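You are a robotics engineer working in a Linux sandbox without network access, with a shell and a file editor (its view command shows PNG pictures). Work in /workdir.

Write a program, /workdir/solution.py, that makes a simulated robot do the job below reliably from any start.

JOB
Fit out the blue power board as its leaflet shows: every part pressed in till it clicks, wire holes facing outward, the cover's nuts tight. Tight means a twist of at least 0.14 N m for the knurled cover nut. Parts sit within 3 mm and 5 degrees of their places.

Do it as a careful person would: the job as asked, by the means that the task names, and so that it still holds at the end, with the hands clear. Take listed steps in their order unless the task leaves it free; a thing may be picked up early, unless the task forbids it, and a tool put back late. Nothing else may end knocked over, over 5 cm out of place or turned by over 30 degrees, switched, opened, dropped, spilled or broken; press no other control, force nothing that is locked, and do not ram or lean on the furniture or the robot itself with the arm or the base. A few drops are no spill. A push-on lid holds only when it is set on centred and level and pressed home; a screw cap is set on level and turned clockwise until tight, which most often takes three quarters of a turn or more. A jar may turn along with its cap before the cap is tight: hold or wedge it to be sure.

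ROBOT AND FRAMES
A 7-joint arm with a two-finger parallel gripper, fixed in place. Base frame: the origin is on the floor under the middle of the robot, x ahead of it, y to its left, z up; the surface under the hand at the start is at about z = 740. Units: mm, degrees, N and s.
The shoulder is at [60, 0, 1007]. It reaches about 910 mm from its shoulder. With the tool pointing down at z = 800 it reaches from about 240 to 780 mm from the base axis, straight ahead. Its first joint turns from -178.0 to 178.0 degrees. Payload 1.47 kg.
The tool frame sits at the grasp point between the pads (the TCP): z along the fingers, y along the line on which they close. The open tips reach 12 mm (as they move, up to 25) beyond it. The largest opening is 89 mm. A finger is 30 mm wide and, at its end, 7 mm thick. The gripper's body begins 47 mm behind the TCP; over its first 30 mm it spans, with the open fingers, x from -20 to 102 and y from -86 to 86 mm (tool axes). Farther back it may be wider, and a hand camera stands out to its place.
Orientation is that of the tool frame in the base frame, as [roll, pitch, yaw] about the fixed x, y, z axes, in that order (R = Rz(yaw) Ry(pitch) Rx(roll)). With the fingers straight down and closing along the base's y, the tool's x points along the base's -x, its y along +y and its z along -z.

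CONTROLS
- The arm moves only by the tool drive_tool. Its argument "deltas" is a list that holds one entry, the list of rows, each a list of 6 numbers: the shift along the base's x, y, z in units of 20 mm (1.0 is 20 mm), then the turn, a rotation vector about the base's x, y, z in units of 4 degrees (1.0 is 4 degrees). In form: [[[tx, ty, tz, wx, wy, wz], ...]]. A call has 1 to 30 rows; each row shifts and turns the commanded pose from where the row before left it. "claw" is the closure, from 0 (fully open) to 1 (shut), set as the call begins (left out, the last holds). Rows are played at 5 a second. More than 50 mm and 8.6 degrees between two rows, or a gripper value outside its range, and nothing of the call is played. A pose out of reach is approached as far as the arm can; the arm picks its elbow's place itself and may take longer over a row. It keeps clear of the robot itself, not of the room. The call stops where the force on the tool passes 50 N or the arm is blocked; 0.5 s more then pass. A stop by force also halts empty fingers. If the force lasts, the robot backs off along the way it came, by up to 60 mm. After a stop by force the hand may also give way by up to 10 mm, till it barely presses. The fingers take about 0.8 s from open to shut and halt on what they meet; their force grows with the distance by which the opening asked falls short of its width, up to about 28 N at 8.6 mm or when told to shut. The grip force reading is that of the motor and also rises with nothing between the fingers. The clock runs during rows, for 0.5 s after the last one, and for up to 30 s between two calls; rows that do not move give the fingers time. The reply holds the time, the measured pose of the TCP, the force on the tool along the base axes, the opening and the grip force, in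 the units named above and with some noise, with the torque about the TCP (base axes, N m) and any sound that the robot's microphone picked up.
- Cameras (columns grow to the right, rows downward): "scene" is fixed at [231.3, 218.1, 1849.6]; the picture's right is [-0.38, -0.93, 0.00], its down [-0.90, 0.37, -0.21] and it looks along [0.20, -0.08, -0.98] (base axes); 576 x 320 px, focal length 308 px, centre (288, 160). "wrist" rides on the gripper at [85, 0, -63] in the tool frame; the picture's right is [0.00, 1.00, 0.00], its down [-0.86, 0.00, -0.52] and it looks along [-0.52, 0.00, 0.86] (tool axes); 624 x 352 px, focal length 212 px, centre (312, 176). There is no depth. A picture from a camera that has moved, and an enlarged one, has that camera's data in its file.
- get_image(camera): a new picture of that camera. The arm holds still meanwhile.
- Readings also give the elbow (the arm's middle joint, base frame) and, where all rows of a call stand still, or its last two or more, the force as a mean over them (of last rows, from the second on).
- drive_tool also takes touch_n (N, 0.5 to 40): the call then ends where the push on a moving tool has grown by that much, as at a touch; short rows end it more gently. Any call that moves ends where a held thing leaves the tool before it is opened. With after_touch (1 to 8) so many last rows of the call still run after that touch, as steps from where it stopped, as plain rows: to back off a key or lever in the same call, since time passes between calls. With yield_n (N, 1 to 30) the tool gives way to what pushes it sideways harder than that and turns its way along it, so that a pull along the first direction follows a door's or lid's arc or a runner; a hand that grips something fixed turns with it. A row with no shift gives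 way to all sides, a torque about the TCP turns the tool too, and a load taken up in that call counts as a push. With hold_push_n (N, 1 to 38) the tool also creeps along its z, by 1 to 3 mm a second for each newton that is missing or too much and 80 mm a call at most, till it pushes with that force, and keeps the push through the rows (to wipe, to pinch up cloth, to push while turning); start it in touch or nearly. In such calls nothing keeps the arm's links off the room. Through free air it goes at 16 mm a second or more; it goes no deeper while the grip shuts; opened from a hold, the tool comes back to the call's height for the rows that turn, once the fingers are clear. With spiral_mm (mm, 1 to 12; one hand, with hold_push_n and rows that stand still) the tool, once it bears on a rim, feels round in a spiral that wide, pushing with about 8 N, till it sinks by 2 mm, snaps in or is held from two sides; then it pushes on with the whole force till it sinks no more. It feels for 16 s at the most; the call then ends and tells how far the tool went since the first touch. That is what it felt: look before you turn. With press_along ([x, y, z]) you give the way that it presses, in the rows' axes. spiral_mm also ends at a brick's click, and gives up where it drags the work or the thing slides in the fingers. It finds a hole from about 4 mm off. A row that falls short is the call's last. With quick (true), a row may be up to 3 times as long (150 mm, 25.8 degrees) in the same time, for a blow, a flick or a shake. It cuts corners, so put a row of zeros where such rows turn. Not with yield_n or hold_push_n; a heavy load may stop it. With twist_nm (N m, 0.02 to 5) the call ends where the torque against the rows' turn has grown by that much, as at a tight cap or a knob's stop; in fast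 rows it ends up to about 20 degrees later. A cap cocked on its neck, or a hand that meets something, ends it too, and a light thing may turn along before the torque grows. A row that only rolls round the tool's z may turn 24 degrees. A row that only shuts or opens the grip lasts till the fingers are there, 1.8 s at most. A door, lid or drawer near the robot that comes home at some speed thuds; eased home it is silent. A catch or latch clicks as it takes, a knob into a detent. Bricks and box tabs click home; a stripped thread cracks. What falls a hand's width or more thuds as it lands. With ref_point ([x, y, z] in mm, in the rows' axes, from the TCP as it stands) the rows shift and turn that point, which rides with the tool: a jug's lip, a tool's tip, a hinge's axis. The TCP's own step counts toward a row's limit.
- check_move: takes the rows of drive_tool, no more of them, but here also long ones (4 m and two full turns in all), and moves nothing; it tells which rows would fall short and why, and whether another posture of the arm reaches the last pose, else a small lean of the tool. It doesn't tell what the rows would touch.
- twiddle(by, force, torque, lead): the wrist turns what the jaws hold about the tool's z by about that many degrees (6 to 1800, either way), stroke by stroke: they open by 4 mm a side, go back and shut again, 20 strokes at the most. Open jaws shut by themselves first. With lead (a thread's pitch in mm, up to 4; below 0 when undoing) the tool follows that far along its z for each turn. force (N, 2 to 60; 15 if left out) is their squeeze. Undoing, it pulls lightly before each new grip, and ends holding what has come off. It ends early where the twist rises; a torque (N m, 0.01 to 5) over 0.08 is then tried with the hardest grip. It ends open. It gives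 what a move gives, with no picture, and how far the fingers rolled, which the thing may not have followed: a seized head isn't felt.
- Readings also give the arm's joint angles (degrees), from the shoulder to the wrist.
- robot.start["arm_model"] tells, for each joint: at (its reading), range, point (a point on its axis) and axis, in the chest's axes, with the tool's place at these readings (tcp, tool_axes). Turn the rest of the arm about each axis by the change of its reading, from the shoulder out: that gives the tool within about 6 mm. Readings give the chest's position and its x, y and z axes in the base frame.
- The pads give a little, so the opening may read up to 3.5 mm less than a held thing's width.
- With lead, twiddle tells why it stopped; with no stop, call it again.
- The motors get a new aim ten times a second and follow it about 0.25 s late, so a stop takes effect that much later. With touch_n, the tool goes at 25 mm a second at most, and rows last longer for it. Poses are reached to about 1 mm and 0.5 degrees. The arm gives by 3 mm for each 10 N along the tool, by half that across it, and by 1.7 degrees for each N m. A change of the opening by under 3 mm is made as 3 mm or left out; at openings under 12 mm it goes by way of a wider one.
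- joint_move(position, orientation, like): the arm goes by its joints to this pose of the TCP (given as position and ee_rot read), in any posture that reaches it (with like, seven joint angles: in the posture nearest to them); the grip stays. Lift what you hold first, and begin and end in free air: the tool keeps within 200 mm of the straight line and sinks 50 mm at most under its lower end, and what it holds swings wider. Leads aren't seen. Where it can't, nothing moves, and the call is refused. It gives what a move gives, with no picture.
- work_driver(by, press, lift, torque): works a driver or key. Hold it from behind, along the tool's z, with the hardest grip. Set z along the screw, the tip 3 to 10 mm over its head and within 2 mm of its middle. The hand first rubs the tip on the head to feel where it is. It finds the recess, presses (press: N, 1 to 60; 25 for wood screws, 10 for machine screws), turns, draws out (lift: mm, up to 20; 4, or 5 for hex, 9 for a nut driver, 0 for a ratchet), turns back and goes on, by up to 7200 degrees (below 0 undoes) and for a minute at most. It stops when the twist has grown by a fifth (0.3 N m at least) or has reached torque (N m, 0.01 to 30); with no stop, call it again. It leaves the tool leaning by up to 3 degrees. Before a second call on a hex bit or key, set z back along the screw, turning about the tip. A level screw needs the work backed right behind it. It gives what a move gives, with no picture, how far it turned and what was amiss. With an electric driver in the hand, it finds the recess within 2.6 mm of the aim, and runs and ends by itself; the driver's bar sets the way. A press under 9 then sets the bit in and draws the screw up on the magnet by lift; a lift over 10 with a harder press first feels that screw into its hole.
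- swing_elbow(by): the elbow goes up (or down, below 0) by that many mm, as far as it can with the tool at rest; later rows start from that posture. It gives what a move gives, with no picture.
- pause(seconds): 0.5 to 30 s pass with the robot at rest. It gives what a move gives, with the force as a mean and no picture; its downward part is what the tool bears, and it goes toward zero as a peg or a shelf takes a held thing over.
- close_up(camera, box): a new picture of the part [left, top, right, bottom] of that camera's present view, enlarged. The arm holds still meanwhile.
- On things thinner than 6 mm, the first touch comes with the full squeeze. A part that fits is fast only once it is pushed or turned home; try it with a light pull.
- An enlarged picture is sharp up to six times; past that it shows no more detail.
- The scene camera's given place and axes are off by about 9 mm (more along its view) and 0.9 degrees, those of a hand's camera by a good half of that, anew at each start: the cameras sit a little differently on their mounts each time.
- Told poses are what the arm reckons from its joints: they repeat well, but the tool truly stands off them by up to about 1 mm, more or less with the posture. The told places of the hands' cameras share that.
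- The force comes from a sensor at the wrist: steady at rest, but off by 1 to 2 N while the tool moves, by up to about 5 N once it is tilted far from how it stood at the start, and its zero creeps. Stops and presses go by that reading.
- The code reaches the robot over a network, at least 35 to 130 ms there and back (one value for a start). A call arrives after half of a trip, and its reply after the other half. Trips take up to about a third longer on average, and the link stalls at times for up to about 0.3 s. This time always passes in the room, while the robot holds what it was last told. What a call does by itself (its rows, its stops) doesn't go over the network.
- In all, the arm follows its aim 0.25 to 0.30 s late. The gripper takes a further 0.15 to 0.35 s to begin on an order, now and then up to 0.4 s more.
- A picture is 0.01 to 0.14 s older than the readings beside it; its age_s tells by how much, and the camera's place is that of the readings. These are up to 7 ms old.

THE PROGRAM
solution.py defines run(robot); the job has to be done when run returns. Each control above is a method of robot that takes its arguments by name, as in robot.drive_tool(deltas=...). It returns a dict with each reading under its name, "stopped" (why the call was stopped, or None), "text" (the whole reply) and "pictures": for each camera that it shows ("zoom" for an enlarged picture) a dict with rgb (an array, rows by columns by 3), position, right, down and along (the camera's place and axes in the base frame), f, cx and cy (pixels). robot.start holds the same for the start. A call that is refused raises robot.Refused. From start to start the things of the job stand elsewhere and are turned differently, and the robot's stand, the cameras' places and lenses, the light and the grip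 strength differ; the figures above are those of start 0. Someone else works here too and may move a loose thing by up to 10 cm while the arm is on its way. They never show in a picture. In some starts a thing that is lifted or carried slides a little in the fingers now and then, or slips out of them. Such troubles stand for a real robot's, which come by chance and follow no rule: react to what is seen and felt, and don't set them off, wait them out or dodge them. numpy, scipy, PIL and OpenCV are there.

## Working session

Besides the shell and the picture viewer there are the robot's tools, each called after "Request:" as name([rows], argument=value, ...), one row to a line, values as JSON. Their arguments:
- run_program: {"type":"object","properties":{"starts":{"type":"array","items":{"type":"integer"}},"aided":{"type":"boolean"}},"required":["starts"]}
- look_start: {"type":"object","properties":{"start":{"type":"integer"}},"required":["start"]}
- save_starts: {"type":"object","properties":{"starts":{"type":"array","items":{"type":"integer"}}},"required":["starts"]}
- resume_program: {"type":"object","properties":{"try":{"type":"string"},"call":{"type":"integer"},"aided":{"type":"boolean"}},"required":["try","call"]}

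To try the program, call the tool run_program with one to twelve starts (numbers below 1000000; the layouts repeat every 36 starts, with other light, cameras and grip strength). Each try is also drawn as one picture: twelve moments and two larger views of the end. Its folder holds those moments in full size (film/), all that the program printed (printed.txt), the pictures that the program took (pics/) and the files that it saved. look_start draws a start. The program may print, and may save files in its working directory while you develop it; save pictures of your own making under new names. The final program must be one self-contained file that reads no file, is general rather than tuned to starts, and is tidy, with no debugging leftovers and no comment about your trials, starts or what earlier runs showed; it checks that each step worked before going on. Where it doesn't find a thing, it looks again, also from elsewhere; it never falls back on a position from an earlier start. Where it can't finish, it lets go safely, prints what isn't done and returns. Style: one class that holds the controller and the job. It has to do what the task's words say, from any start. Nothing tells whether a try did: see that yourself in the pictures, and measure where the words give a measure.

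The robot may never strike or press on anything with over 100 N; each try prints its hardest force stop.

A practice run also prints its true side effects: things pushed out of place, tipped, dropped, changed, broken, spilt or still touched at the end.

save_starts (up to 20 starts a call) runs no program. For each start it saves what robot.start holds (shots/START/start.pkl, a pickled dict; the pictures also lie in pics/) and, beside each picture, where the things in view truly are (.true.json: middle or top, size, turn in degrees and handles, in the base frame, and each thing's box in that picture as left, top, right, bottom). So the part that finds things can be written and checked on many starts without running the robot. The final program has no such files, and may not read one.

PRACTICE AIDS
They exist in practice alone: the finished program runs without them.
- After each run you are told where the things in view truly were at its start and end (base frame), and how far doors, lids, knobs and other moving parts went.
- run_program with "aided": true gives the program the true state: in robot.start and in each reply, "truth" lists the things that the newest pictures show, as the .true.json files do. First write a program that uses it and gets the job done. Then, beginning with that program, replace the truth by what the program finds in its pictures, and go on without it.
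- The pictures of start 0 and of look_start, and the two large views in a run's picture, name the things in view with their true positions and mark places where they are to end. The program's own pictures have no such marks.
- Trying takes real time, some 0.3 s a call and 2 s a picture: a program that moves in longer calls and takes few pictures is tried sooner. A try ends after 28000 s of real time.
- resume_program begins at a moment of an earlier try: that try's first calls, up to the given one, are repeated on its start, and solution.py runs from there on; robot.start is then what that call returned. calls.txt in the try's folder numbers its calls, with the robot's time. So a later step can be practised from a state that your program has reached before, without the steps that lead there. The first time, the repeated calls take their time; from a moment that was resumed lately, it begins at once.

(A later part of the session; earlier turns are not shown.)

```bash
cd /workdir; ls; ls dev dev/src; wc -l dev/src/*; free -m; cat /tmp/mem.py; cat dev/build.py
```

```text
dev
pics
runs
shots
solution.py
start0
dev:
ba0.py
ba1.py
base0.py
build.py
cr.py
debug.py
ed.py
exp1.py
exp2.py
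exp3.py
exp4.py
exp5.py
exp6.py
exp7.py
exp_base.py
fit_board.py
fit_fing.py
fit_parts.py
fit_trays.py
h0.npy
h1.pkl
lg.sh
lib.py
mo.py
mont.py
mount0.npy
o1.txt
o2.txt
ortho.py
p.py
prof
q.py
q2.py
rs.py
show.py
sim.py
src
src_020
src_024
src_026
src_026b
src_027
st.py
t.py
tools.py
w0.pkl
w11.pkl
w12.pkl
w14.pkl
w20.pkl
w24.pkl
w27.pkl
w28.pkl
w3.pkl
w31.pkl
w4.pkl
w5.pkl

dev/src:
a_geom.py
b_shape.py
c_models.py
d_view.py
d_w_colour.py
e_search.py
f_arm.py
g_world.py
g_x_match.py
h_plan.py
m_control.py
    82 dev/src/a_geom.py
   126 dev/src/b_shape.py
   205 dev/src/c_models.py
   155 dev/src/d_view.py
   102 dev/src/d_w_colour.py
   239 dev/src/e_search.py
   103 dev/src/f_arm.py
   224 dev/src/g_world.py
   144 dev/src/g_x_match.py
   477 dev/src/h_plan.py
   718 dev/src/m_control.py
  2575 total
               total        used        free      shared  buff/cache   available
Mem:            3984         338        3570          13         299        3646
Swap:              0           0           0
import sys,resource,time,pickle,glob; sys.path.insert(0,'/workdir/dev')
from lib import *
import lib
def mem(t):
mem('import')
run=sys.argv[1]
d=pickle.load(open(glob.glob(f'/workdir/runs/{run}*/x001_survey.pkl')[0],'rb'))
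V=[make_view(dict(rgb=cv2.imdecode(p['png'],1)[...,::-1].copy(),f=p['f'],cx=p['centre'][0]+.5,cy=p['centre'][1]+.5),p['opening'],p['tool'],inverse(p['tool'])@p['camera']) for p in d['views']]
mem('views')
class R: start=pickle.load(open('/workdir/shots/0/start.pkl','rb'))
s=BoardFitter(R); s.cast=colour_cast(V); mem('cast')
s.find_fixtures([add_colours(v,*s.cast) for v in V]); mem('fixtures')
s.find_parts(V,[]); mem('parts')
print([(p.name[:8],None if p.frame is None else p.frame[:3,3].round().astype(int).tolist()) for p in s.parts], s.foreign.sum())
del V; mem('del')
for p in s.parts[:2]+s.parts[7:8]+s.parts[14:16]:
    if p.frame is None: continue
    sc=s.scene(p); g=choose_grasp(sc,p); mem('grasp')
    choose_shove(sc,p,-12); mem('shove')
    if g: place_for(sc,p.shape,g.held,g.width,X); mem('place')
import glob,sys
src=''.join(open(f).read() for f in sorted(glob.glob('/workdir/dev/src/*.py')))
open('/workdir/dev/lib.py','w').write(src)
extra=''.join(open(f).read() for f in sys.argv[1:] if f!='final')
if len(sys.argv)>1: open('/workdir/solution.py','w').write(src+extra)
```

```bash
cd /workdir; cat dev/src/d_view.py
```

```text
# ---------------------------------------------------------------- pictures and edge fitting

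def camera_pose(picture):
    axes = Rotation.from_matrix(np.c_[picture["right"], picture["down"], picture["along"]])
    return pose(picture["position"], axes.as_matrix())


def make_view(picture, opening, tool, mount):
    """A picture of the hand camera, with the tool's pose and the camera's true place on the tool."""
    rgb = np.asarray(picture["rgb"], np.uint8)
    soft = cv2.GaussianBlur(rgb.astype(np.float32), (0, 0), 0.9)
    level = cv2.GaussianBlur(soft.mean(2), (0, 0), 2.0)[..., None] + 25
    dx = cv2.Sobel(soft, cv2.CV_32F, 1, 0, scale=1 / 8) / level
    dy = cv2.Sobel(soft, cv2.CV_32F, 0, 1, scale=1 / 8) / level
    grain = max(0.002, float(np.percentile(length(dx[::3, ::3]), 35)))
    return Record(rgb=rgb, soft=soft, dx=dx, dy=dy, grain=grain, tool=tool, camera=tool @ mount,
                  opening=opening, f=float(picture["f"]), size=np.array(rgb.shape[1::-1]),
                  centre=np.array([picture["cx"], picture["cy"]]) - 0.5, screens=[], open=None, ridge=None)


def project(view, points):
    """Pixels and depths of points of the base frame."""
    local = (points - view.camera[:3, 3]) @ view.camera[:3, :3]
    depth = np.maximum(local[..., 2], 1.0)
    return local[..., :2] / depth[..., None] * view.f + view.centre, depth


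def rays(view, pixels):
    local = (np.asarray(pixels, float) - view.centre) / view.f
    return unit(np.concatenate([local, np.ones(local.shape[:-1] + (1,))], -1)) @ view.camera[:3, :3].T


def on_level(view, pixels, z):
    """Where the rays of these pixels meet the level z."""
    ray, eye = rays(view, pixels), view.camera[:3, 3]
    return eye + ray * ((z - eye[2]) / np.minimum(ray[..., 2], -1e-3))[..., None]


def sample(image, pixels):
    pixels = np.asarray(pixels, np.float32)
    flat = pixels.reshape(1, -1, 2) if pixels.ndim != 3 else pixels
    if not flat.size:
        return np.zeros(pixels.shape[:-1] + image.shape[2:], image.dtype)
    out = cv2.remap(image, flat[..., 0], flat[..., 1], cv2.INTER_LINEAR, borderMode=cv2.BORDER_REPLICATE)
    return out.reshape(pixels.shape[:-1] + image.shape[2:])


def in_sight(view, points, margin=3, hand=True):
    """Which points are in the picture and neither behind the hand nor behind a known thing."""
    pixels, depth = project(view, points)
    good = (depth > 20) & ((pixels > margin) & (pixels < view.size - 1 - margin)).all(-1)
    screens = view.screens + [(view.tool, hand_boxes(round(view.opening, 1)))] * hand
    for frame, boxes in screens:
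        back = inverse(frame)
        good[good] = ~hidden(carry(back, points[good]), carry(back, view.camera[:3, 3]), boxes)
    return good


def find_edges(view, shape, frame, reach, hand=True):
    """Looks up to reach mm to both sides of each edge sample for the edge in the picture."""
    eye = view.camera[:3, 3]
    index, points, contour = seen_edges(shape, carry(inverse(frame), eye))
    points = carry(frame, points)
    good = in_sight(view, points, hand=hand)
    index, points, contour = index[good], points[good], contour[good]
    across = unit(np.cross(points - eye, shape.tangent[index] @ frame[:3, :3].T))
    found = Record(index=index, points=points, across=across, contour=contour,
                   offset=np.zeros(len(index)), strength=np.zeros(len(index)), pixel=np.ones(len(index)))
    if not len(index):
        return found
    pixels, _ = project(view, points)
    normal = unit((across @ view.camera[:3, :3])[:, :2])
    scale = np.sum((project(view, points + 0.1 * across)[0] - pixels) * normal, 1) / 0.1
    half = int(np.ceil(max(2.0, reach * np.median(scale)))) + 1
    steps = np.arange(-half, half + 1)
    line = pixels[:, None] + steps[:, None] * normal[:, None]
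    dx, dy = sample(view.dx, line), sample(view.dy, line)
    nx, ny = normal[:, 0, None, None], normal[:, 1, None, None]
    power = length(dx * nx + dy * ny)
    clean = np.maximum(power - 1.5 * length(dx * ny - dy * nx) - 1.5 * view.grain, 0)[:, 1:-1]
    peak = (power[:, 1:-1] >= power[:, :-2]) & (power[:, 1:-1] > power[:, 2:])
    strength = peak * clean / (clean + 0.012)
    best = np.argmax(strength * np.exp(-(steps[1:-1] / (0.8 * half)) ** 2), 1)
    row = np.arange(len(best))
    a, b, c = power[row, best], power[row, best + 1], power[row, best + 2]
    fine = np.clip(0.5 * (a - c) / np.minimum(a - 2 * b + c, -1e-9), -0.5, 0.5)
    found.offset, found.strength, found.pixel = (steps[best + 1] + fine) / scale, strength[row, best], 1 / scale
    return found


def edge_weights(found, shape, reach):
    width = np.maximum(0.35 * reach, 0.6 * found.pixel)
    return (found.strength * shape.span[found.index] / (1 + (found.offset / width) ** 2) ** 2
            / (found.pixel ** 2 + 0.1 ** 2) * 0.1)


def levers(found, about):
    """How each edge sample moves across itself with a shift (mm) and a turn (degrees)."""
    return np.c_[found.across, np.radians(np.cross(found.points - about, found.across))]


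def moved(frame, change):
    return pose(frame[:3, 3] + change[:3], turn(change[3:6]) @ frame[:3, :3])


def fit_shape(views, shape, frame, reaches=(2.5, 1.5, 0.8, 0.5), spread=(9, 9, 9, 20, 20, 20),
              axes=np.eye(3), slack=0.4):
    """Fits a shape's pose to the edges of the views. It stays near the given pose, within about
    spread (mm, degrees, along axes); each view may be off by slack mm, as the arm is."""
    first, count = frame, len(views)
    both = np.kron(np.eye(2), axes)
    prior = np.zeros((6 + 3 * count,) * 2)
    prior[:6, :6] = both @ np.diag(1 / np.square(np.asarray(spread, float))) @ both.T
    prior[6:, 6:] = np.eye(3 * count) / (slack if count > 1 else 0.001) ** 2
    drift = np.zeros((count, 3))
    for reach in reaches:
        away = np.r_[frame[:3, 3] - first[:3, 3], turn_vector(frame[:3, :3] @ first[:3, :3].T), drift.ravel()]
        matrix, vector = prior.copy(), -prior @ away
        for k, view in enumerate(views):
            found = find_edges(view, shape, shifted(frame, drift[k]), reach)
            rows = np.zeros((len(found.index), len(vector)))
            rows[:, :6], rows[:, 6 + 3 * k:9 + 3 * k] = levers(found, frame[:3, 3]), found.across
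            weighted = rows.T * edge_weights(found, shape, reach)
            matrix += weighted @ rows
            vector += weighted @ found.offset
        change = np.linalg.solve(matrix, vector)
        frame, drift = moved(frame, change), drift + change[6:].reshape(-1, 3)
    return frame, drift


def fit_mount(views, mount):
    """The camera's true place on the tool, from pictures of the fingers at different openings."""
    shapes = [finger_shape(view.opening) for view in views]
    tries = np.mgrid[-10:10.1, -10:10.1, -22:22.1:2].reshape(3, -1).T @ mount[:3, :3].T
    score = 0
    for view, shape in zip(views, shapes):
        view.camera = view.tool @ mount
        power = np.minimum(np.hypot(length(view.dx), length(view.dy)), 0.08)
        dark = cv2.erode(view.soft.max(2), np.ones((5, 5), np.uint8)) < 90
        pixels = project(view, carry(view.tool, shape.points - tries[:, None]))[0]
        score = score + sample(cv2.GaussianBlur(power * dark, (0, 0), 2.0), pixels).mean(1)
    mount = shifted(mount, tries[np.argmax(score)])
    for reach in (2.0, 1.5, 1.0, 0.7, 0.5, 0.4, 0.3):
        matrix, vector, strength = np.diag([0.1] * 3 + [1.0] * 3), np.zeros(6), []
        for view, shape in zip(views, shapes):
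            view.camera = view.tool @ mount
            found = find_edges(view, shape, view.tool, reach, hand=False)
            rows = -levers(found, view.camera[:3, 3]) @ np.kron(np.eye(2), view.tool[:3, :3])
            weighted = rows.T * edge_weights(found, shape, reach)
            matrix, vector = matrix + weighted @ rows, vector + weighted @ found.offset
            strength += list(found.strength * (np.abs(found.offset) < 0.15))
        mount = moved(mount, np.linalg.solve(matrix, vector))
    return mount, np.mean(strength)
```

```bash
cd /workdir; cat dev/src/d_w_colour.py dev/src/e_search.py
```

```text
# ---------------------------------------------------------------- colours

# Red and blue against green, and the brightness against the table's, all as logarithms.
PALETTE = {"purple": (0.32, 0.56, 0.05), "orange": (0.57, -0.71, 0.36), "brown": (0.31, -0.31, -0.21),
           "red": (1.09, -0.09, 0.24), "blue": (-0.5, 0.5, 0.19), "yellow": (0.16, -1.35, 0.42),
           "teal": (-0.97, -0.02, -0.05), "green": (-0.79, -0.53, 0.16), "brass": (0.26, -0.9, 0.3),
           "grey": (-0.03, 0.01, -0.15), "black": (0.0, 0.0, -1.1)}
TABLE_TINT = np.array([0.82, 1.0, 1.11], np.float32)


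def colour_cast(views):
    """The camera's colour cast and the table's brightness; the table fills most of these views."""
    smooth = np.vstack([view.soft[::4, ::4][length(view.dx[::4, ::4]) + length(view.dy[::4, ::4]) < 5 * view.grain]
                        for view in views])
    smooth = smooth[smooth[:, 1] > 60]
    tints = smooth / smooth[:, 1:2]
    tint = np.median(tints, 0)
    for reach in (0.12, 0.06, 0.03):
        tint = np.median(tints[length(tints - tint) < reach], 0)
    return (tint / TABLE_TINT).astype(np.float32), float(np.median(smooth[length(tints - tint) < 0.06, 1]))


def chroma_of(rgb):
    """Red and blue against green, whatever the brightness."""
    logs = np.log(rgb + 10)
    return logs[..., ::2] - logs[..., 1:2]


def add_colours(view, cast, light):
    """Gives a view its true colours, and marks where it shows the bare table."""
    view.colour = view.soft / cast
    view.chroma = chroma_of(view.colour)
    view.tinge = cv2.GaussianBlur(view.chroma - chroma_of(view.colour[..., 1:2] * TABLE_TINT), (0, 0), 1.0)
    like = length(view.tinge) < 0.085
    view.light = float(np.median(view.colour[..., 1][like])) if like.mean() > 0.15 else light
    view.bare = like & (view.colour[..., 1] > 0.3 * view.light)
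    view.likeness, view.backdrop, view.explained = {}, np.zeros(like.shape, np.uint8), np.zeros(like.shape, np.uint8)
    return view


def paint(image, view, points, value):
    """Fills the outline of these points in an image of the view's size."""
    pixels, depth = project(view, points)
    if (depth > 15).any():
        hull = cv2.convexHull(np.clip(pixels[depth > 15] * 4, -20000, 20000).astype(np.int32))
        cv2.fillConvexPoly(image, hull, value, shift=2)
    return image


def open_mask(view):
    """Where the view isn't blocked by the hand."""
    if view.open is None:
        mask = np.ones(view.rgb.shape[:2], np.uint8)
        for box in hand_boxes(round(view.opening, 1)):
            paint(mask, view, carry(view.tool, box_points(box + [[-1], [1]], 6)), 0)
        view.open = mask > 0
    return view.open


def tone_of(colour):
    """A number for each colour that shows against the others; all greys are one."""
    return list(PALETTE).index("black" if colour in ("grey", None) else colour) + 1


def add_backdrop(view, things):
    """Marks the known things in a view: where they show, which edges are theirs, and what they hide."""
    view.likeness, view.screens = {}, []
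    view.backdrop[:], view.explained[:] = 0, 0
    for thing in things:
        shape, frame = thing.shape, thing.frame
        middle, depth = project(view, frame[:3, 3])
        if (np.abs(middle - view.centre) > view.size / 2 + view.f / depth * np.abs(shape.boxes).max() * 1.5).any():
            continue
        view.screens.append((frame, shape.boxes))
        for k, box in enumerate(shape.boxes):
            paint(view.backdrop, view, carry(frame, box_corners(box + [[-0.7], [0.7]])),
                  tone_of(shape.colours.get(k) if shape is BOARD else thing.colour))
        index, points, _ = seen_edges(shape, carry(inverse(frame), view.camera[:3, 3]))
        half = shape.tangent[index] * shape.span[index, None] / 2
        pixels, depths = project(view, carry(frame, np.stack([points - half, points + half], 1).reshape(-1, 3)))
        lines = np.round(pixels).astype(np.int32).reshape(-1, 2, 2)[(depths.reshape(-1, 2) > 20).all(1)]
        cv2.polylines(view.explained, list(lines), False, 1, int(round(min(12, 1 + 1.4 * view.f / depth))))
    return view


def likeness(view, colour):
    """How well each pixel fits a colour: 0 to 1, and a half where the backdrop has that colour too."""
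    if colour not in view.likeness:
        wanted = np.array(PALETTE[colour][:2], np.float32)
        strength = length(wanted)
        if strength > 0.1:
            nearest = np.clip(view.chroma @ wanted / strength ** 2, 0.5, 1.35 if strength < 0.6 else 1.8)
            width = 0.08 + 0.1 * strength * np.maximum(nearest, 1)
            like = 1 / (1 + (length(view.chroma - nearest[..., None] * wanted) / width) ** 4)
            like *= np.clip(length(view.tinge) / 0.12 - 0.8, 0, 1)
        else:
            like = 1 / (1 + (length(view.chroma) / 0.16) ** 4) * ~view.bare
        masked = (view.backdrop == tone_of(colour)) & ((colour != "grey") | (view.colour[..., 1] < 0.65 * view.light))
        view.likeness[colour] = np.where(masked, np.minimum(like, 0.52), like).astype(np.float32)
    return view.likeness[colour]


# ---------------------------------------------------------------- searching for a part's pose

BINS = 8


def ridges(view):
    """The strength (0 to 1) and the doubled direction of the edges in a view."""
    if view.ridge is None:
        tensor = [np.sum(a * b, 2) for a, b in ((view.dx, view.dx), (view.dy, view.dy), (view.dx, view.dy))]
        ridge = cv2.morphologyEx(np.sqrt(tensor[0] + tensor[1]), cv2.MORPH_TOPHAT, np.ones((7, 7), np.uint8))
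        ridge = np.maximum(ridge - 2 * view.grain, 0)
        view.ridge, view.direction = ridge / (ridge + 0.012), np.arctan2(2 * tensor[2], tensor[0] - tensor[1])
    return np.where(view.explained, np.minimum(view.ridge, 0.3), view.ridge), view.direction


def make_patch(view, centre, radius, cell, colour):
    """The view about a point, one pixel to a cell (mm): the nearness of edges by direction, and the colour."""
    middle, depth = project(view, centre)
    zoom, half = view.f / depth * cell, int(radius / cell)
    low = np.clip(middle - half * zoom - 4, 0, view.size - 2).astype(int)
    high = np.clip(middle + half * zoom + 4, low + 2, view.size).astype(int)
    window = np.s_[low[1]:high[1], low[0]:high[0]]
    ridge, direction = (image[window] for image in ridges(view))
    warp = np.c_[np.eye(2) * zoom, middle - half * zoom - low]
    grow, step = np.ones((int(zoom / 2) * 2 + 1,) * 2, np.uint8), np.ones((3, 3), np.uint8)

    def cut(image):
        return cv2.warpAffine(image.astype(np.float32), warp, (2 * half + 1,) * 2,
                              flags=cv2.INTER_LINEAR | cv2.WARP_INVERSE_MAP, borderValue=0.3)

    layers = []
    for k in range(BINS):
        layer = ridge * np.clip((np.cos(direction - 2 * np.pi * k / BINS) - 0.3) / 0.5, 0, 1)
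        layer = cut(cv2.dilate(cv2.GaussianBlur(layer, (3, 3), 0.6), grow))
        near = cv2.dilate(layer, step)
        layers.append(np.maximum(layer, np.maximum(0.8 * near, 0.45 * cv2.dilate(near, step))))
    layers.append(cut(likeness(view, colour)[window]))
    return Record(view=view, layers=np.ravel(layers), middle=middle, zoom=zoom, half=half)


@lru_cache(maxsize=None)
def sphere_points(count):
    k = np.arange(count) + 0.5
    z, a = 1 - 2 * k / count, np.pi * (1 + 5 ** 0.5) * k
    return np.c_[np.sqrt(1 - z * z) * np.cos(a), np.sqrt(1 - z * z) * np.sin(a), z]


def edge_worth(shape, index, contour):
    kind = shape.kind[index]
    return shape.span[index] * np.where(kind == PIN, 1.3, np.where(contour, 1.0, 0.5))


def aspects(shape, count=56):
    """For many directions of view, a fixed number of the edge samples that show, with their worth."""
    if shape.aspects is None:
        picks, worths = [], []
        for way in sphere_points(400):
            index, _, contour = seen_edges(shape, shape.middle + way * 200)
            total = np.cumsum(edge_worth(shape, index, contour))
            picks.append(index[np.searchsorted(total, (np.arange(count) + 0.5) / count * total[-1])])
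            worths.append(total[-1])
        shape.aspects = np.array(picks), np.array(worths)
    return shape.aspects


def coarse_poses(patches, shape, rotations, places, keep):
    """Tries each rotation with the shape's middle at each place, and returns the best poses."""
    picks, worths = aspects(shape)
    centre, across = places.mean(0), np.swapaxes(rotations, 1, 2)
    total = np.zeros((len(rotations), len(places)), np.float32)
    for patch in patches:
        view, size = patch.view, 2 * patch.half + 1
        aspect = np.argmax(unit(view.camera[:3, 3] - centre) @ rotations @ sphere_points(400).T, 1)
        index = picks[aspect]
        points = centre + (shape.points[index] - shape.middle) @ across
        pixels = project(view, points)[0]
        way = project(view, points + shape.tangent[index] @ across)[0] - pixels
        layer = np.round((np.arctan2(way[..., 1], way[..., 0]) / np.pi + 0.5) * BINS).astype(int) % BINS
        inner = project(view, centre + (shape.core - shape.middle) @ across)[0]
        shifts = np.round((project(view, places)[0] - project(view, centre)[0]) / patch.zoom).astype(int)
        shifts, which = np.unique(shifts[:, 1] * size + shifts[:, 0], return_inverse=True)
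        means = []
        for spots, layers in ((pixels, layer), (inner, BINS)):
            cell = np.round((spots - patch.middle) / patch.zoom).astype(int) + patch.half
            cell = (layers * size + cell[..., 1]) * size + cell[..., 0]
            means.append(np.stack([patch.layers.take(cell + shift, mode="clip").mean(1) for shift in shifts], 1))
        total += ((means[0] - 0.3) * (worths[aspect] / worths.mean())[:, None] ** 0.5 + 0.5 * means[1])[:, which]
    lowest = ((shape.corners - shape.middle) @ rotations[:, 2].T).min(0)[:, None] + places[:, 2]
    total[lowest < TABLE - 1 - shape.radius / 10] = -9
    poses = []
    for flat in np.argsort(-total, axis=None)[:1500]:
        r, p = np.unravel_index(flat, total.shape)
        if all(length(places[p] - place) > shape.radius / 3 or np.trace(rotations[r] @ other.T) < 2.86
               for place, other in poses):
            poses.append((places[p], rotations[r]))
            if len(poses) == keep:
                break
    return [pose(place - rotation @ shape.middle, rotation) for place, rotation in poses]


def edge_support(views, shape, frame, drift=None):
    """How well a pose explains the edges: a score to compare poses by, and the share that is found."""
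    score, hit, whole = 0.0, 0.0, 1e-6
    for k, view in enumerate(views):
        found = find_edges(view, shape, frame if drift is None else shifted(frame, drift[k]), 0.7)
        match = found.strength * np.exp(-(found.offset / np.maximum(0.45, 1.2 * found.pixel)) ** 2)
        worth = edge_worth(shape, found.index, found.contour)
        hit, whole = hit + worth @ match, whole + worth.sum()
        if view.screens:
            match = np.where(sample(view.explained, project(view, found.points)[0]), np.minimum(match, 0.45), match)
        score += worth @ (match - 0.3)
    return score / len(views), hit / whole


def silhouette(view, hulls, frame):
    mask = np.zeros(view.bare.shape, np.uint8)
    for hull in hulls:
        paint(mask, view, carry(frame, hull), 1)
    return (mask > 0) & open_mask(view)


def rate(views, shape, colour, frame, drift):
    """A pose with its score, the share of its edges that show, and how much of it has the colour."""
    score, share = edge_support(views, shape, frame, drift)
    fills = []
    for view, shift in zip(views, drift):
        body = silhouette(view, shape.hulls, shifted(frame, shift))
        area = np.sum(likeness(view, colour)[body] - 0.5)
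        if shape.blades:
            blades = silhouette(view, shape.blades, shifted(frame, shift)) & ~body
            area += np.sum(likeness(view, shape.metal)[blades] - 0.4)
        score += 0.6 * area * (project(view, frame[:3, 3])[1] / view.f) ** 2 / len(views)
        fills += [likeness(view, colour)[body].mean()] if body.any() else []
    sunk = TABLE - 1.5 - carry(frame, shape.corners)[:, 2].min()
    return Record(shape=shape, colour=colour, frame=frame, drift=drift, share=share, fill=np.mean(fills or 0),
                  score=score - shape.radius * max(0, sunk))


def best_of(*matches):
    return max(matches, key=lambda found: found.score)


def refine(views, shape, colour, frame, reach=2.5, **options):
    frame, drift = fit_shape(views, shape, frame, (reach, 0.65 * reach, 0.4 * reach, 0.8, 0.5), **options)
    return rate(views, shape, colour, frame, drift)


@lru_cache(maxsize=None)
def rotations_of(alike, resting):
    """Rotations in which a part lies or stands flat, or all rotations."""
    ups = [Z, -Z, X, Y, -X, -Y] if resting else sphere_points(150)
    if alike < 90:
        ups = [turn(Y * tilt)[:, 2] for tilt in range(0, 181, 90 if resting else 15)]
    elif alike == 180:
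        ups = [up for up in ups if up[0] + 0.01 * up[1] >= 0]
    tilts = [aligning(up, Z) if up[2] > -0.999 else turn(X * 180) for up in ups]
    return np.array([turn(Z * yaw) @ tilt for tilt in tilts for yaw in range(0, 360, 10 if resting else 15)])


def grid_places(centre, radius, levels, step):
    line = np.arange(-int(radius / step), int(radius / step) + 1) * step
    return np.array([(centre[0] + a, centre[1] + b, z) for a in line for b in line for z in levels
                     if a * a + b * b <= radius * radius + 1])


def match_part(views, shape, colour, spot, radius, thorough=True):
    """The pose of a part, with its middle within radius of a spot, that fits the views best."""
    cell = shape.radius / 15
    low = min(np.ptp(shape.corners, axis=0)) / 2
    levels = TABLE + np.arange(low, shape.radius * 0.7 + 12 + max(0, spot[2] - TABLE - 16), 2.6 * cell)
    centre = np.r_[spot[:2], levels.mean()]
    patches = [make_patch(view, centre, radius + 1.5 * shape.radius + 15, cell, colour) for view in views]
    places = grid_places(centre, radius, levels, 2 * cell)
    frames = coarse_poses(patches, shape, rotations_of(shape.alike, True), places, 7)
    best = best_of(*(refine(views, shape, colour, frame, 2.5 * cell) for frame in frames))
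    if thorough:
        middle = carry(best.frame, shape.middle)
        places = grid_places(middle, 3.2 * cell, middle[2] + np.array([-2, 0, 2]) * cell, 2 * cell)
        frames = coarse_poses(patches, shape, rotations_of(shape.alike, False), places, 6)
        best = best_of(best, *(refine(views, shape, colour, frame, 2.5 * cell) for frame in frames))
    return best


def stripe_sign(views, found):
    """How clearly a relay's white stripe shows where a match has it, from 0 to 1."""
    stripe, top = rectangle(*STRIPE[:3], 19, 0.6, 1)[:, :3], rectangle(0, 0, STRIPE[2], 23, 13, 1)[:, :3]
    signs = [0.0]
    for view, shift in zip(views, found.drift):
        frame = shifted(found.frame, shift)
        if unit(view.camera[:3, 3] - frame[:3, 3]) @ frame[:3, 2] > 0.35:
            white, rest = (sample(view.colour, project(view, carry(frame, line))[0]).min(1) for line in (stripe, top))
            signs.append(np.clip(np.log((np.percentile(white, 25) + 10) / (np.median(rest) + 10)) / 0.3, 0, 1))
    return max(signs)


def best_turn(views, found):
    """Tries a found part in the other rotations that give it nearly the same outline."""
    shape, middle = found.shape, found.shape.body.mean(0)
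    swaps = [pose(middle - rotation @ middle, rotation) for rotation in Rotation.create_group("O").as_matrix()
             if np.allclose(np.abs(rotation) @ np.ptp(shape.body, axis=0), np.ptp(shape.body, axis=0), atol=3.1)
             and np.trace(rotation) < 2.9 and (shape.alike == 360 or rotation[2, 2] < 0.5)]
    others = [refine(views, shape, found.colour, found.frame @ swap, 2.0) for swap in swaps]
    return max([found] + others, key=lambda other: other.score + (shape is RELAY and 25 * stripe_sign(views, other)))


def across_fins(views, found):
    """The module's fins fit nearly as well an edge further on, and either way round: tries those poses."""
    for _ in range(3):
        starts = product((0, 180), np.linspace(-4.5, 4.5, 7), (-4, -2, 0, 2, 4))
        best = best_of(*(refine(views, MODULE, found.colour, found.frame @ flat_pose(x, 0, z, yaw), 1.2)
                         for yaw, x, z in starts))
        if best.score < found.score + 10:
            break
        found = best
    return found


def shade_of(views, found):
    """A found part's own colour, in the palette's terms; a vivid one shows best where it is deepest."""
    shades = []
    for view, shift in zip(views, found.drift):
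        mask = silhouette(view, found.shape.hulls, shifted(found.frame, shift))
        if mask.sum() > 20:
            depth = length(view.chroma)
            mask &= depth >= np.percentile(depth[mask], 0 if tone_of(found.colour) == tone_of(None) else 55)
            brightness = np.log(np.median(view.colour[mask].max(1)) / view.light)
            shades.append(np.r_[np.median(view.chroma[mask], 0), brightness])
    return np.median(shades, 0) if shades else np.zeros(3)


def colour_gap(shade, colour):
    """How far a shade is from a colour of the palette; brightness tells most about the greys."""
    wanted = np.array(PALETTE[colour])
    depth = wanted[:2] @ wanted[:2]
    paler = np.clip(shade[:2] @ wanted[:2] / max(depth, 0.01), 0.75, 1.25)
    brighter = shade[2] + 0.06 - wanted[2]
    return np.hypot(length(shade[:2] - paler * wanted[:2]), (0.25 if depth > 0.01 else 0.5) * brighter)
```

```bash
cd /workdir; cat dev/src/g_world.py dev/src/g_x_match.py
```

```text
# ---------------------------------------------------------------- the table seen from above

CORNER, EXTENT = np.array([100.0, -720.0]), np.array([900.0, 1500.0])


def table_grid(cell, z):
    x, y = np.meshgrid(*[a + np.arange(0, b, cell) for a, b in zip(CORNER, EXTENT)], indexing="ij")
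    return np.stack([x, y, np.full(x.shape, z)], -1).astype(np.float32)


def cells(heights, points):
    """The cells of a map of the table that these points lie over."""
    scale = heights.shape[0] / EXTENT[0]
    return tuple(np.clip(((points[..., k] - CORNER[k]) * scale + 0.5).astype(np.int32), 0, heights.shape[k] - 1)
                 for k in range(2))


def mosaic(views, feature, cell, z):
    """The mean over the views of a feature's image on the level z, and how many views see each cell."""
    grid, total, count = table_grid(cell, z), None, 0
    for view in views:
        pixels, depth = project(view, grid)
        seen = (depth > 20) & ((pixels > 2) & (pixels < view.size - 3)).all(-1)
        seen &= sample(open_mask(view).astype(np.uint8), pixels) > 0
        rows, columns = np.flatnonzero(seen.any(1)), np.flatnonzero(seen.any(0))
        image = np.atleast_3d(feature(view).astype(np.float32))
        total = np.zeros(grid.shape[:2] + image.shape[2:], np.float32) if total is None else total
        if seen.any():
            window = np.s_[rows[0]:rows[-1] + 1, columns[0]:columns[-1] + 1]
            values = [sample(image[..., k], pixels[window]) for k in range(image.shape[2])]
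            total[window] += np.dstack(values) * seen[window][..., None]
        count = count + seen
    return total / np.maximum(count, 1).astype(np.float32)[..., None], count


def rectangles(image, cell, size, count):
    """The best places for a rectangle that is higher in this map than what lies around it."""
    side = int(length(image.shape)) | 1
    best, found = np.full(image.shape, -9, np.float32), []
    yaws = np.zeros(image.shape)
    inner = np.round(np.array(size) / cell / 2).astype(int) * 2 - 1
    outer = inner + 2 * int(round(9 / cell)) + 2
    for yaw in range(0, 180, 2):
        spin = turn(Z * -yaw)[:2, :2]
        warp = np.c_[spin, side // 2 - spin @ image.shape / 2]
        turned = cv2.warpAffine(image.T, warp, (side, side), borderMode=cv2.BORDER_REPLICATE)
        sums = [cv2.boxFilter(turned, -1, (int(a), int(b)), normalize=False) for a, b in (inner, inner + 2, outer)]
        score = sums[0] / inner.prod() - (sums[2] - sums[1]) / (outer.prod() - (inner + 2).prod())
        score = cv2.warpAffine(score, warp, image.shape, flags=cv2.INTER_LINEAR | cv2.WARP_INVERSE_MAP).T
        yaws[score > best], best = yaw, np.maximum(best, score)
    for _ in range(count):
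        i, j = np.unravel_index(np.argmax(best), best.shape)
        found.append((best[i, j], flat_pose(*(CORNER + np.array([i, j]) * cell), TABLE, yaws[i, j])))
        best[max(0, i - int(50 / cell)):i + int(50 / cell), max(0, j - int(50 / cell)):j + int(50 / cell)] = -9
    return found


def views_of(views, point, count, margin=15):
    """Those views that show a point best: near, and from different sides."""
    showing = [view for view in views if in_sight(view, point[None], margin)[0]]
    showing.sort(key=lambda view: project(view, point)[1] / view.f * (2 - unit(view.camera[:3, 3] - point)[2]))
    return showing[:count]


FLAT = (9, 9, 1, 0.5, 0.5, 9)


def likely_shifts(views, shape, frame, radius, count):
    """Tries all level shifts of a pose up to radius, and returns the poses that meet the most edges."""
    line = np.linspace(-radius, radius, 29)
    shifts, total = np.stack(np.meshgrid(line, line, [0.0], indexing="ij"), -1).reshape(-1, 3), 0
    for view in views:
        index, points, _ = seen_edges(shape, carry(inverse(frame), view.camera[:3, 3]))
        points = carry(frame, points)
        good = np.flatnonzero(in_sight(view, points))
        good = good[::len(good) // 400 + 1]
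        pixels, depth = project(view, points[good] + shifts[:, None])
        ahead = points[good] + shape.tangent[index[good]] @ frame[:3, :3].T
        way = unit(project(view, ahead)[0] - project(view, points[good])[0])
        ridge, direction = ridges(view)
        blur = max(0.7, 0.5 * (line[1] - line[0]) * view.f / np.median(depth)) if len(good) else 1
        field = np.dstack([ridge * np.cos(direction), ridge * np.sin(direction)])
        field = sample(cv2.GaussianBlur(field, (0, 0), blur), pixels)
        total = total + np.sum(field * np.c_[way[:, 1] ** 2 - way[:, 0] ** 2, -2 * way[:, 0] * way[:, 1]], (1, 2))
    total = total.reshape(len(line), -1)
    tops = np.where(total >= ndimage.maximum_filter(total, 3), total, -np.inf).ravel()
    return shifted(frame, shifts[np.argsort(-tops)[:count]])


def fit_fixture(views, shape, frame, radius=14, spread=FLAT):
    """Fits the board or a tray near a pose: the best pose, and the share of its edges that show."""
    fits = [fit_shape(views, shape, start, (2, 1.5, 1.2, 1, 0.7, 0.5), spread, slack=0.7)
            for start in [frame, *likely_shifts(views, shape, frame, radius, 4)]]
    frame, drift = max(fits, key=lambda fit: edge_support(views, shape, *fit)[0])
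    return frame, edge_support(views, shape, frame, drift)[1]


def find_fixture(views, filled, cell, shape):
    """The pose of the board or of a tray, or None; filled is the map of what isn't bare table."""
    best, least = None, 0.3
    for contrast, guess in rectangles(filled, cell, shape.size, 4):
        near = views_of(views, guess[:3, 3], 4, -30)
        for yaw in (0, 180) * bool(near and contrast > 0.6):
            rough, _ = fit_shape(near, shape.plate, guess @ flat_pose(0, 0, 0, yaw), (8, 6, 4, 3, 2), FLAT)
            frame, share = fit_fixture(near, shape, rough, 10)
            if share > least:
                best, least = frame, share
    return best


def find_cover(views):
    """The cover's pose on the table, which looks a little warmer through it, or None."""
    maps, _ = mosaic(views, lambda view: np.dstack([view.tinge @ (1, -1) * view.bare, view.bare]), 3, TABLE + 9)
    clear = cv2.erode((maps[..., 1] > 0.9).astype(np.uint8), np.ones((3, 3), np.uint8))
    contrast, frame = rectangles((maps[..., 0] * clear).astype(np.float32), 3, (194, 36), 1)[0]
    return frame if contrast > 0.03 else None


def carve(views):
    """Heights above the table, in cells of 4 mm, of all that is neither bare table nor a known thing."""
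    for view in views:
        known = (view.backdrop > 0) & ((view.backdrop != tone_of(None)) | (length(view.chroma) < 0.45))
        view.clear = cv2.morphologyEx((view.bare | known).astype(np.uint8), cv2.MORPH_OPEN, np.ones((5, 5), np.uint8))
    levels = (2, 10, 20, 30, 45, 65, 100, 150, 500)
    heights = solid = None
    for level, above in zip(levels, levels[1:]):
        share, count = mosaic(views, lambda view: view.clear, 4, TABLE + level)
        closed = share[..., 0] * count < 0.5
        if heights is None:
            heights, solid, doubtful = np.zeros(closed.shape, np.float32), closed, share[..., 0] < 0.95
        solid = solid & closed
        heights[solid | closed & doubtful & (count > 0) & (level <= 30)] = above
    return heights


def bulky(heights):
    """Where a map of heights shows something far larger than any part."""
    labels, _ = ndimage.label(ndimage.binary_opening(heights > 0, np.ones((3, 3))))
    return (np.bincount(labels.ravel()) * 16 > 6000)[labels] & (labels > 0)


def peaks(image, shunned, least):
    """The highest places of a map with cells of 2 mm, as (value, point)."""
    smooth = cv2.GaussianBlur(image, (0, 0), 2)
    tops = (smooth >= ndimage.maximum_filter(smooth, 7)) & (image > least) & ~shunned
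    found = [(image[i, j], np.r_[CORNER + np.array([i, j]) * 2, TABLE + 8]) for i, j in np.argwhere(tops)]
    return sorted(found, key=lambda peak: -peak[0])


def signs_of(view, colour):
    """Where a part of this colour may be. On a backdrop like it, its sharp edges and bright marks tell."""
    masked = view.backdrop == tone_of(colour)
    if not masked.any():
        return likeness(view, colour)
    strange = cv2.erode(masked.astype(np.uint8), np.ones((9, 9), np.uint8)) > 0
    bright = strange & (view.colour[..., 0] > 2 * np.median(view.colour[masked][:, 0]) + 10)
    sharp = strange & (ridges(view)[0] > 0.6) & (cv2.dilate(view.explained, np.ones((5, 5), np.uint8)) == 0)
    marks = cv2.GaussianBlur((sharp + 3.0 * bright).astype(np.float32), (0, 0), 6)
    return np.where(masked, 0.75 * marks / (marks + 0.08), likeness(view, colour))


def add_changes(view, old):
    """Marks where a view differs from an older one from the same place."""
    pixels = np.mgrid[:view.size[1], :view.size[0]][::-1].transpose(1, 2, 0)
    before = np.log(sample(old.soft, project(old, on_level(view, pixels, TABLE + 10))[0]) + 10)
    now, near = np.log(view.soft + 10), np.ones((5, 5), np.uint8)
    now -= np.median(now - before, (0, 1))
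    changed = np.maximum(now - cv2.dilate(before, near), cv2.erode(before, near) - now).max(2) > 0.16
    view.changed = cv2.morphologyEx(changed.astype(np.uint8), cv2.MORPH_CLOSE, np.ones((9, 9), np.uint8))


def new_signs_of(view, colour):
    """Where something of this colour has come to lie since the older view."""
    return view.changed * np.minimum(1, 2 * likeness(view, colour))


def plausible(found):
    """Whether a match is good enough; on a backdrop of the part's own colour only edges tell."""
    vivid = found.fill > 0.62 and tone_of(found.colour) != tone_of(None)
    least = 0.2 if vivid else 0.3 if 0.62 < found.fill < 0.9 else 0.38
    return found.score > 25 and found.fill > 0.38 and found.share > least


def take_stock(views, missing, known, signs_in, least, shunned, ground):
    """Looks for the missing parts where their signs pass least, away from the known ones, and gives
    each that it finds its pose. Two maps tell where not to look, and how high a part may lie."""
    colours = sorted({part.colour for part in missing})
    maps, _ = mosaic(views, lambda view: np.dstack([signs_in(view, colour) for colour in colours]), 2, TABLE + 8)
    maps = cv2.GaussianBlur(maps, (0, 0), 1.6).reshape(maps.shape)
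    taken, scores, matches = [(part.shape, part.frame) for part in known], [], []
    for value, spot in peaks(maps.max(2), np.kron(shunned, np.ones((2, 2), bool)), least)[:10 + 3 * len(missing)]:
        near = views_of(views, spot + Z * 14, 4)
        spot[2] += min(50, ground[cells(ground, spot)])
        signs = dict(zip(colours, maps[tuple(((spot[:2] - CORNER) / 2).astype(int))]))
        kinds = {(id(part.shape), part.colour): part for part in missing if signs[part.colour] > 0.6 * value
                 and all(length(spot[:2] - place[:2]) > 15 for place in part.refuted)}
        if not near or not kinds or any(within(shape, frame, spot, 5) for shape, frame in taken):
            continue
        slack, share = (spot[2] - TABLE) / 4 + 2, 0.3 if value > 0.85 else 0.6
        tried = {kind: match_part(near, part.shape, part.colour, spot, slack + share * part.shape.radius, False)
                 for kind, part in kinds.items()}
        best = best_of(*tried.values())
        if best.fill > 0.3:
            best = best_of(best, match_part(near, best.shape, best.colour, carry(best.frame, best.shape.middle), 4))
        tried[id(best.shape), best.colour] = best
        middle = carry(best.frame, best.shape.middle)
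        if not plausible(best) or any(within(shape, frame, middle, 2) for shape, frame in taken):
            continue
        taken.append((best.shape, best.frame))
        shade = shade_of(near, best)
        row = [tried.get((id(part.shape), part.colour)) for part in missing]
        scores.append([0 if found is None or found.score < 0.6 * best.score else
                       found.score * np.exp(-(colour_gap(shade, found.colour) / 0.3) ** 2) for found in row])
        matches.append(row)
    for i, j in zip(*linear_sum_assignment(np.reshape(scores, (-1, len(missing))), maximize=True)):
        if scores[i][j] > 5:
            missing[j].frame = matches[i][j].frame


def within(shape, frame, point, margin):
    local = carry(inverse(frame), point)
    return bool((local > shape.corners.min(0) - margin).all() and (local < shape.corners.max(0) + margin).all())


# ---------------------------------------------------------------- a close look at things

def same_place(fixture, frame):
    """Whether a new pose of the board or a tray is the old one; a tray's is taken either way round."""
    off, turned = gap(fixture.frame, frame)
    return off < 5 and min(turned, 180 - turned) < 3


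def over(fixture, point, reach):
    """Whether a point lies over the board or a tray, or within reach of it."""
    return (np.abs(carry(inverse(fixture.frame), point)[:2]) < np.array(fixture.shape.size) / 2 + reach).all()


def match_nearby(views, fixture):
    """The pose of the board or a tray from close views of a bit of it; None if it has moved far."""
    frame, drift = fit_shape(views, fixture.shape, fixture.frame, (2.5, 1.6, 1, 0.7, 0.5), (2, 2, 0.4, 0.2, 0.2, 0.7))
    if edge_support(views, fixture.shape, frame, drift)[1] < 0.43:
        return None
    return flat_pose(*frame[:2, 3], TABLE, yaw_of(frame))


def still_there(views, part, frame):
    near = views_of(views, carry(frame, part.shape.middle) + Z * 14, 4)
    if not near:
        return False
    found = refine(near, part.shape, part.colour, frame, spread=(3, 3, 1, 3, 3, 3))
    return plausible(found) and gap(found.frame, frame)[0] < 5


def leaning(frame):
    """Whether the buzzer leans on the table, on its rim and both pins."""
    return 20 < angle_between(frame[:3, 2], Z) < 38 and frame[2, 3] < TABLE + 7.5


def match_closely(views, part, spot):
    """A part's pose near a spot, or None."""
    shape = part.shape
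    found = refine(views, shape, part.colour, part.frame)
    for radius in (11, 26):
        found = best_of(found, match_part(views, shape, part.colour, spot, radius))
        if found.share > 0.5 and found.fill > 0.5:
            break
    found = best_turn(views, found)
    found = refine(views, shape, part.colour, found.frame, 1.2)
    if shape is MODULE:
        found = across_fins(views, found)
    if shape is BUZZER and leaning(found.frame):
        axis = found.frame[:3, 2]
        pins = unit(np.cross(axis, Z))
        found.frame = pose(found.frame[:3, 3], np.c_[pins, np.cross(axis, pins), axis])
    return found if found.share > 0.3 and found.fill > 0.4 and found.score > 20 else None


def true_identity(views, part, found, others):
    """Which of the parts that look alike a found one is, and its match as that one."""
    best = part, found
    if any(part.shape is shape for shape in TERMINALS.values()):
        for other in others:
            more = (other.shape.body[1, 0] - part.shape.body[1, 0]) * (other.colour == part.colour)
            for way in (-1, 1) * bool(1 < abs(more) < 6):
                rival = refine(views, other.shape, other.colour, found.frame @ pose(X * way * more))
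                if rival.score > best[1].score + 8:
                    best = other, rival
        return best
    shade = shade_of(views, found)
    alike = [other for other in others if other.shape is part.shape]
    return min(alike, key=lambda other: colour_gap(shade, other.colour) - 0.15 * (other is part)), found


def match_cover(views, frame):
    """The cover's pose on the table, or None."""
    fits = [fit_shape(views, COVER, frame @ flat_pose(x, y, 0, yaw), (4, 3, 2, 1.2, 0.8), (5, 5, 0.3, 0.2, 0.2, 5))
            for x, y, yaw in ((0, 0, 0), (4, 0, 0), (-4, 0, 0), (0, 3, 0), (0, -3, 0), (0, 0, 3), (0, 0, -3))]
    frame, drift = max(fits, key=lambda fit: edge_support(views, COVER, *fit)[0])
    share = edge_support(views, COVER, frame, drift)[1]
    return Record(frame=frame, share=share) if share > 0.15 else None


def last_change(view, part):
    """The level shift and turn of a part that a view from the grasp's posture shows; None if it is gone."""
    shape, middle = part.shape, carry(part.frame, part.shape.middle)
    frame, _ = fit_shape([view], shape, part.frame, (2.5, 1.6, 1, 0.7, 0.5), (1.5, 1.5, 0.3, 0.7, 0.7, 2))
    if shape is COVER:
        return np.eye(4) if edge_support([view], shape, frame)[1] > 0.1 else None
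    found = rate([view], shape, part.colour, frame, np.zeros((1, 3)))
    way = (carry(frame, shape.middle) - middle) * (1, 1, 0)
    if found.share < (0.45 if 0 < found.fill < 0.35 else 0.2) or length(way) > 3.5:
        return None
    spin = turn(Z * turn_vector(frame[:3, :3] @ part.frame[:3, :3].T)[2] * (not shape.radial))
    return pose(middle + way - spin @ middle, spin)


def match_held(views, shape, held, downs):
    """A held part's pose in the tool's frame, and the share of its edges that show. If it was carried
    with these ways down, it may well have slid along them. It is taken to have slid otherwise, or to have
    turned in the fingers, only where that explains the edges clearly better."""
    tool, pivot, fits, plain = views[0].tool, carry(held, shape.middle), [], 0
    ways = unit(np.array(downs or [-tool[2, :3]]) * (1, 0, 1))
    nudges = [0 * Z, 1.2 * Z, -2.5 * Z, -2.5 * X, 2.5 * X]
    slides = [way * far for way in ways for far in (2, 4, 6, 8.5)]
    tilts = [Y * tilt for tilt in ((0, -3, 3) if shape is COVER else (0, -5, 5, -11, 11, -22, 22))]
    skews = [unit(axis) * skew for axis in (X, Z, X + Z, X - Z) for skew in (-6, 6, -13, 13)]
    for spins, shifts in ((tilts, nudges + slides), (skews, nudges)):
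        for spin, slide in product(spins, shifts):
            sway = 3 if spin[0] or spin[2] else 0.8
            spread = (0.7 + 2 * (shape is COVER), sway / 2, 0.7, sway, 3 if spin.any() else 0.4, sway)
            start = tool @ pose(pivot + slide, turn(spin)) @ pose(-pivot) @ held
            frame, _ = fit_shape(views, shape, start, (2, 1.4, 1, 0.7, 0.5, 0.4), spread, tool[:3, :3], 0.05)
            share, way = edge_support(views, shape, frame)[1], carry(inverse(tool) @ frame, shape.middle) - pivot
            astray = length(way - ways * np.maximum(0, ways @ way)[:, None]).min()
            doubt = 0.012 * length(way) + (0.04 if downs else 0.008) * astray
            if spin.any():
                doubt += 0.02 if shape is COVER else 0.2 * plain + 0.003 * gap(frame, tool @ held)[1]
            else:
                plain = max(plain, share)
            fits.append((share - doubt, inverse(tool) @ frame, share))
        if shape is COVER or max(fit[0] for fit in fits) > 0.55:
            break
    return max(fits, key=lambda fit: fit[0])[1:]


def match_board(views, known):
    """The board's pose near a known one, and the share of its edges that show; the last view is wide."""
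    fits = []
    for start in (known, *likely_shifts(views[-1:], BOARD, known, 10, 4)):
        frame, _ = fit_shape(views, BOARD, start, (2.5, 1.6, 1, 0.7, 0.5), (1.5, 1.5, 0.4, 0.2, 0.2, 1.5), slack=0.05)
        fits.append((flat_pose(*frame[:3, 3], yaw_of(frame)), edge_support(views, BOARD, frame)[1]))
    return max(fits, key=lambda fit: fit[1] - 0.012 * gap(fit[0], known)[0])


def sharpen_board(views, frame):
    """The board's pose as the first view has it, near a pose that the others bear out."""
    frame, drift = fit_shape(views, BOARD, frame, (1.6, 1, 0.7, 0.5), (1, 1, 0.4, 0.2, 0.2, 1), slack=0.25)
    return flat_pose(*(frame[:3, 3] + drift[0]), yaw_of(frame))


def match_seated(view, shape, seat):
    """A part's pose against its seat, or None if it isn't in it."""
    fits = [fit_shape([view], shape, shifted(seat, Z * up), (2, 1.5, 1, 0.7, 0.5), (0.3, 0.3, 4, 2, 2, 2))[0]
            for up in (0, 3, 6)]
    frame = max(fits, key=lambda frame: edge_support([view], shape, frame)[0])
    return inverse(seat) @ frame if edge_support([view], shape, frame)[1] > 0.25 else None
```

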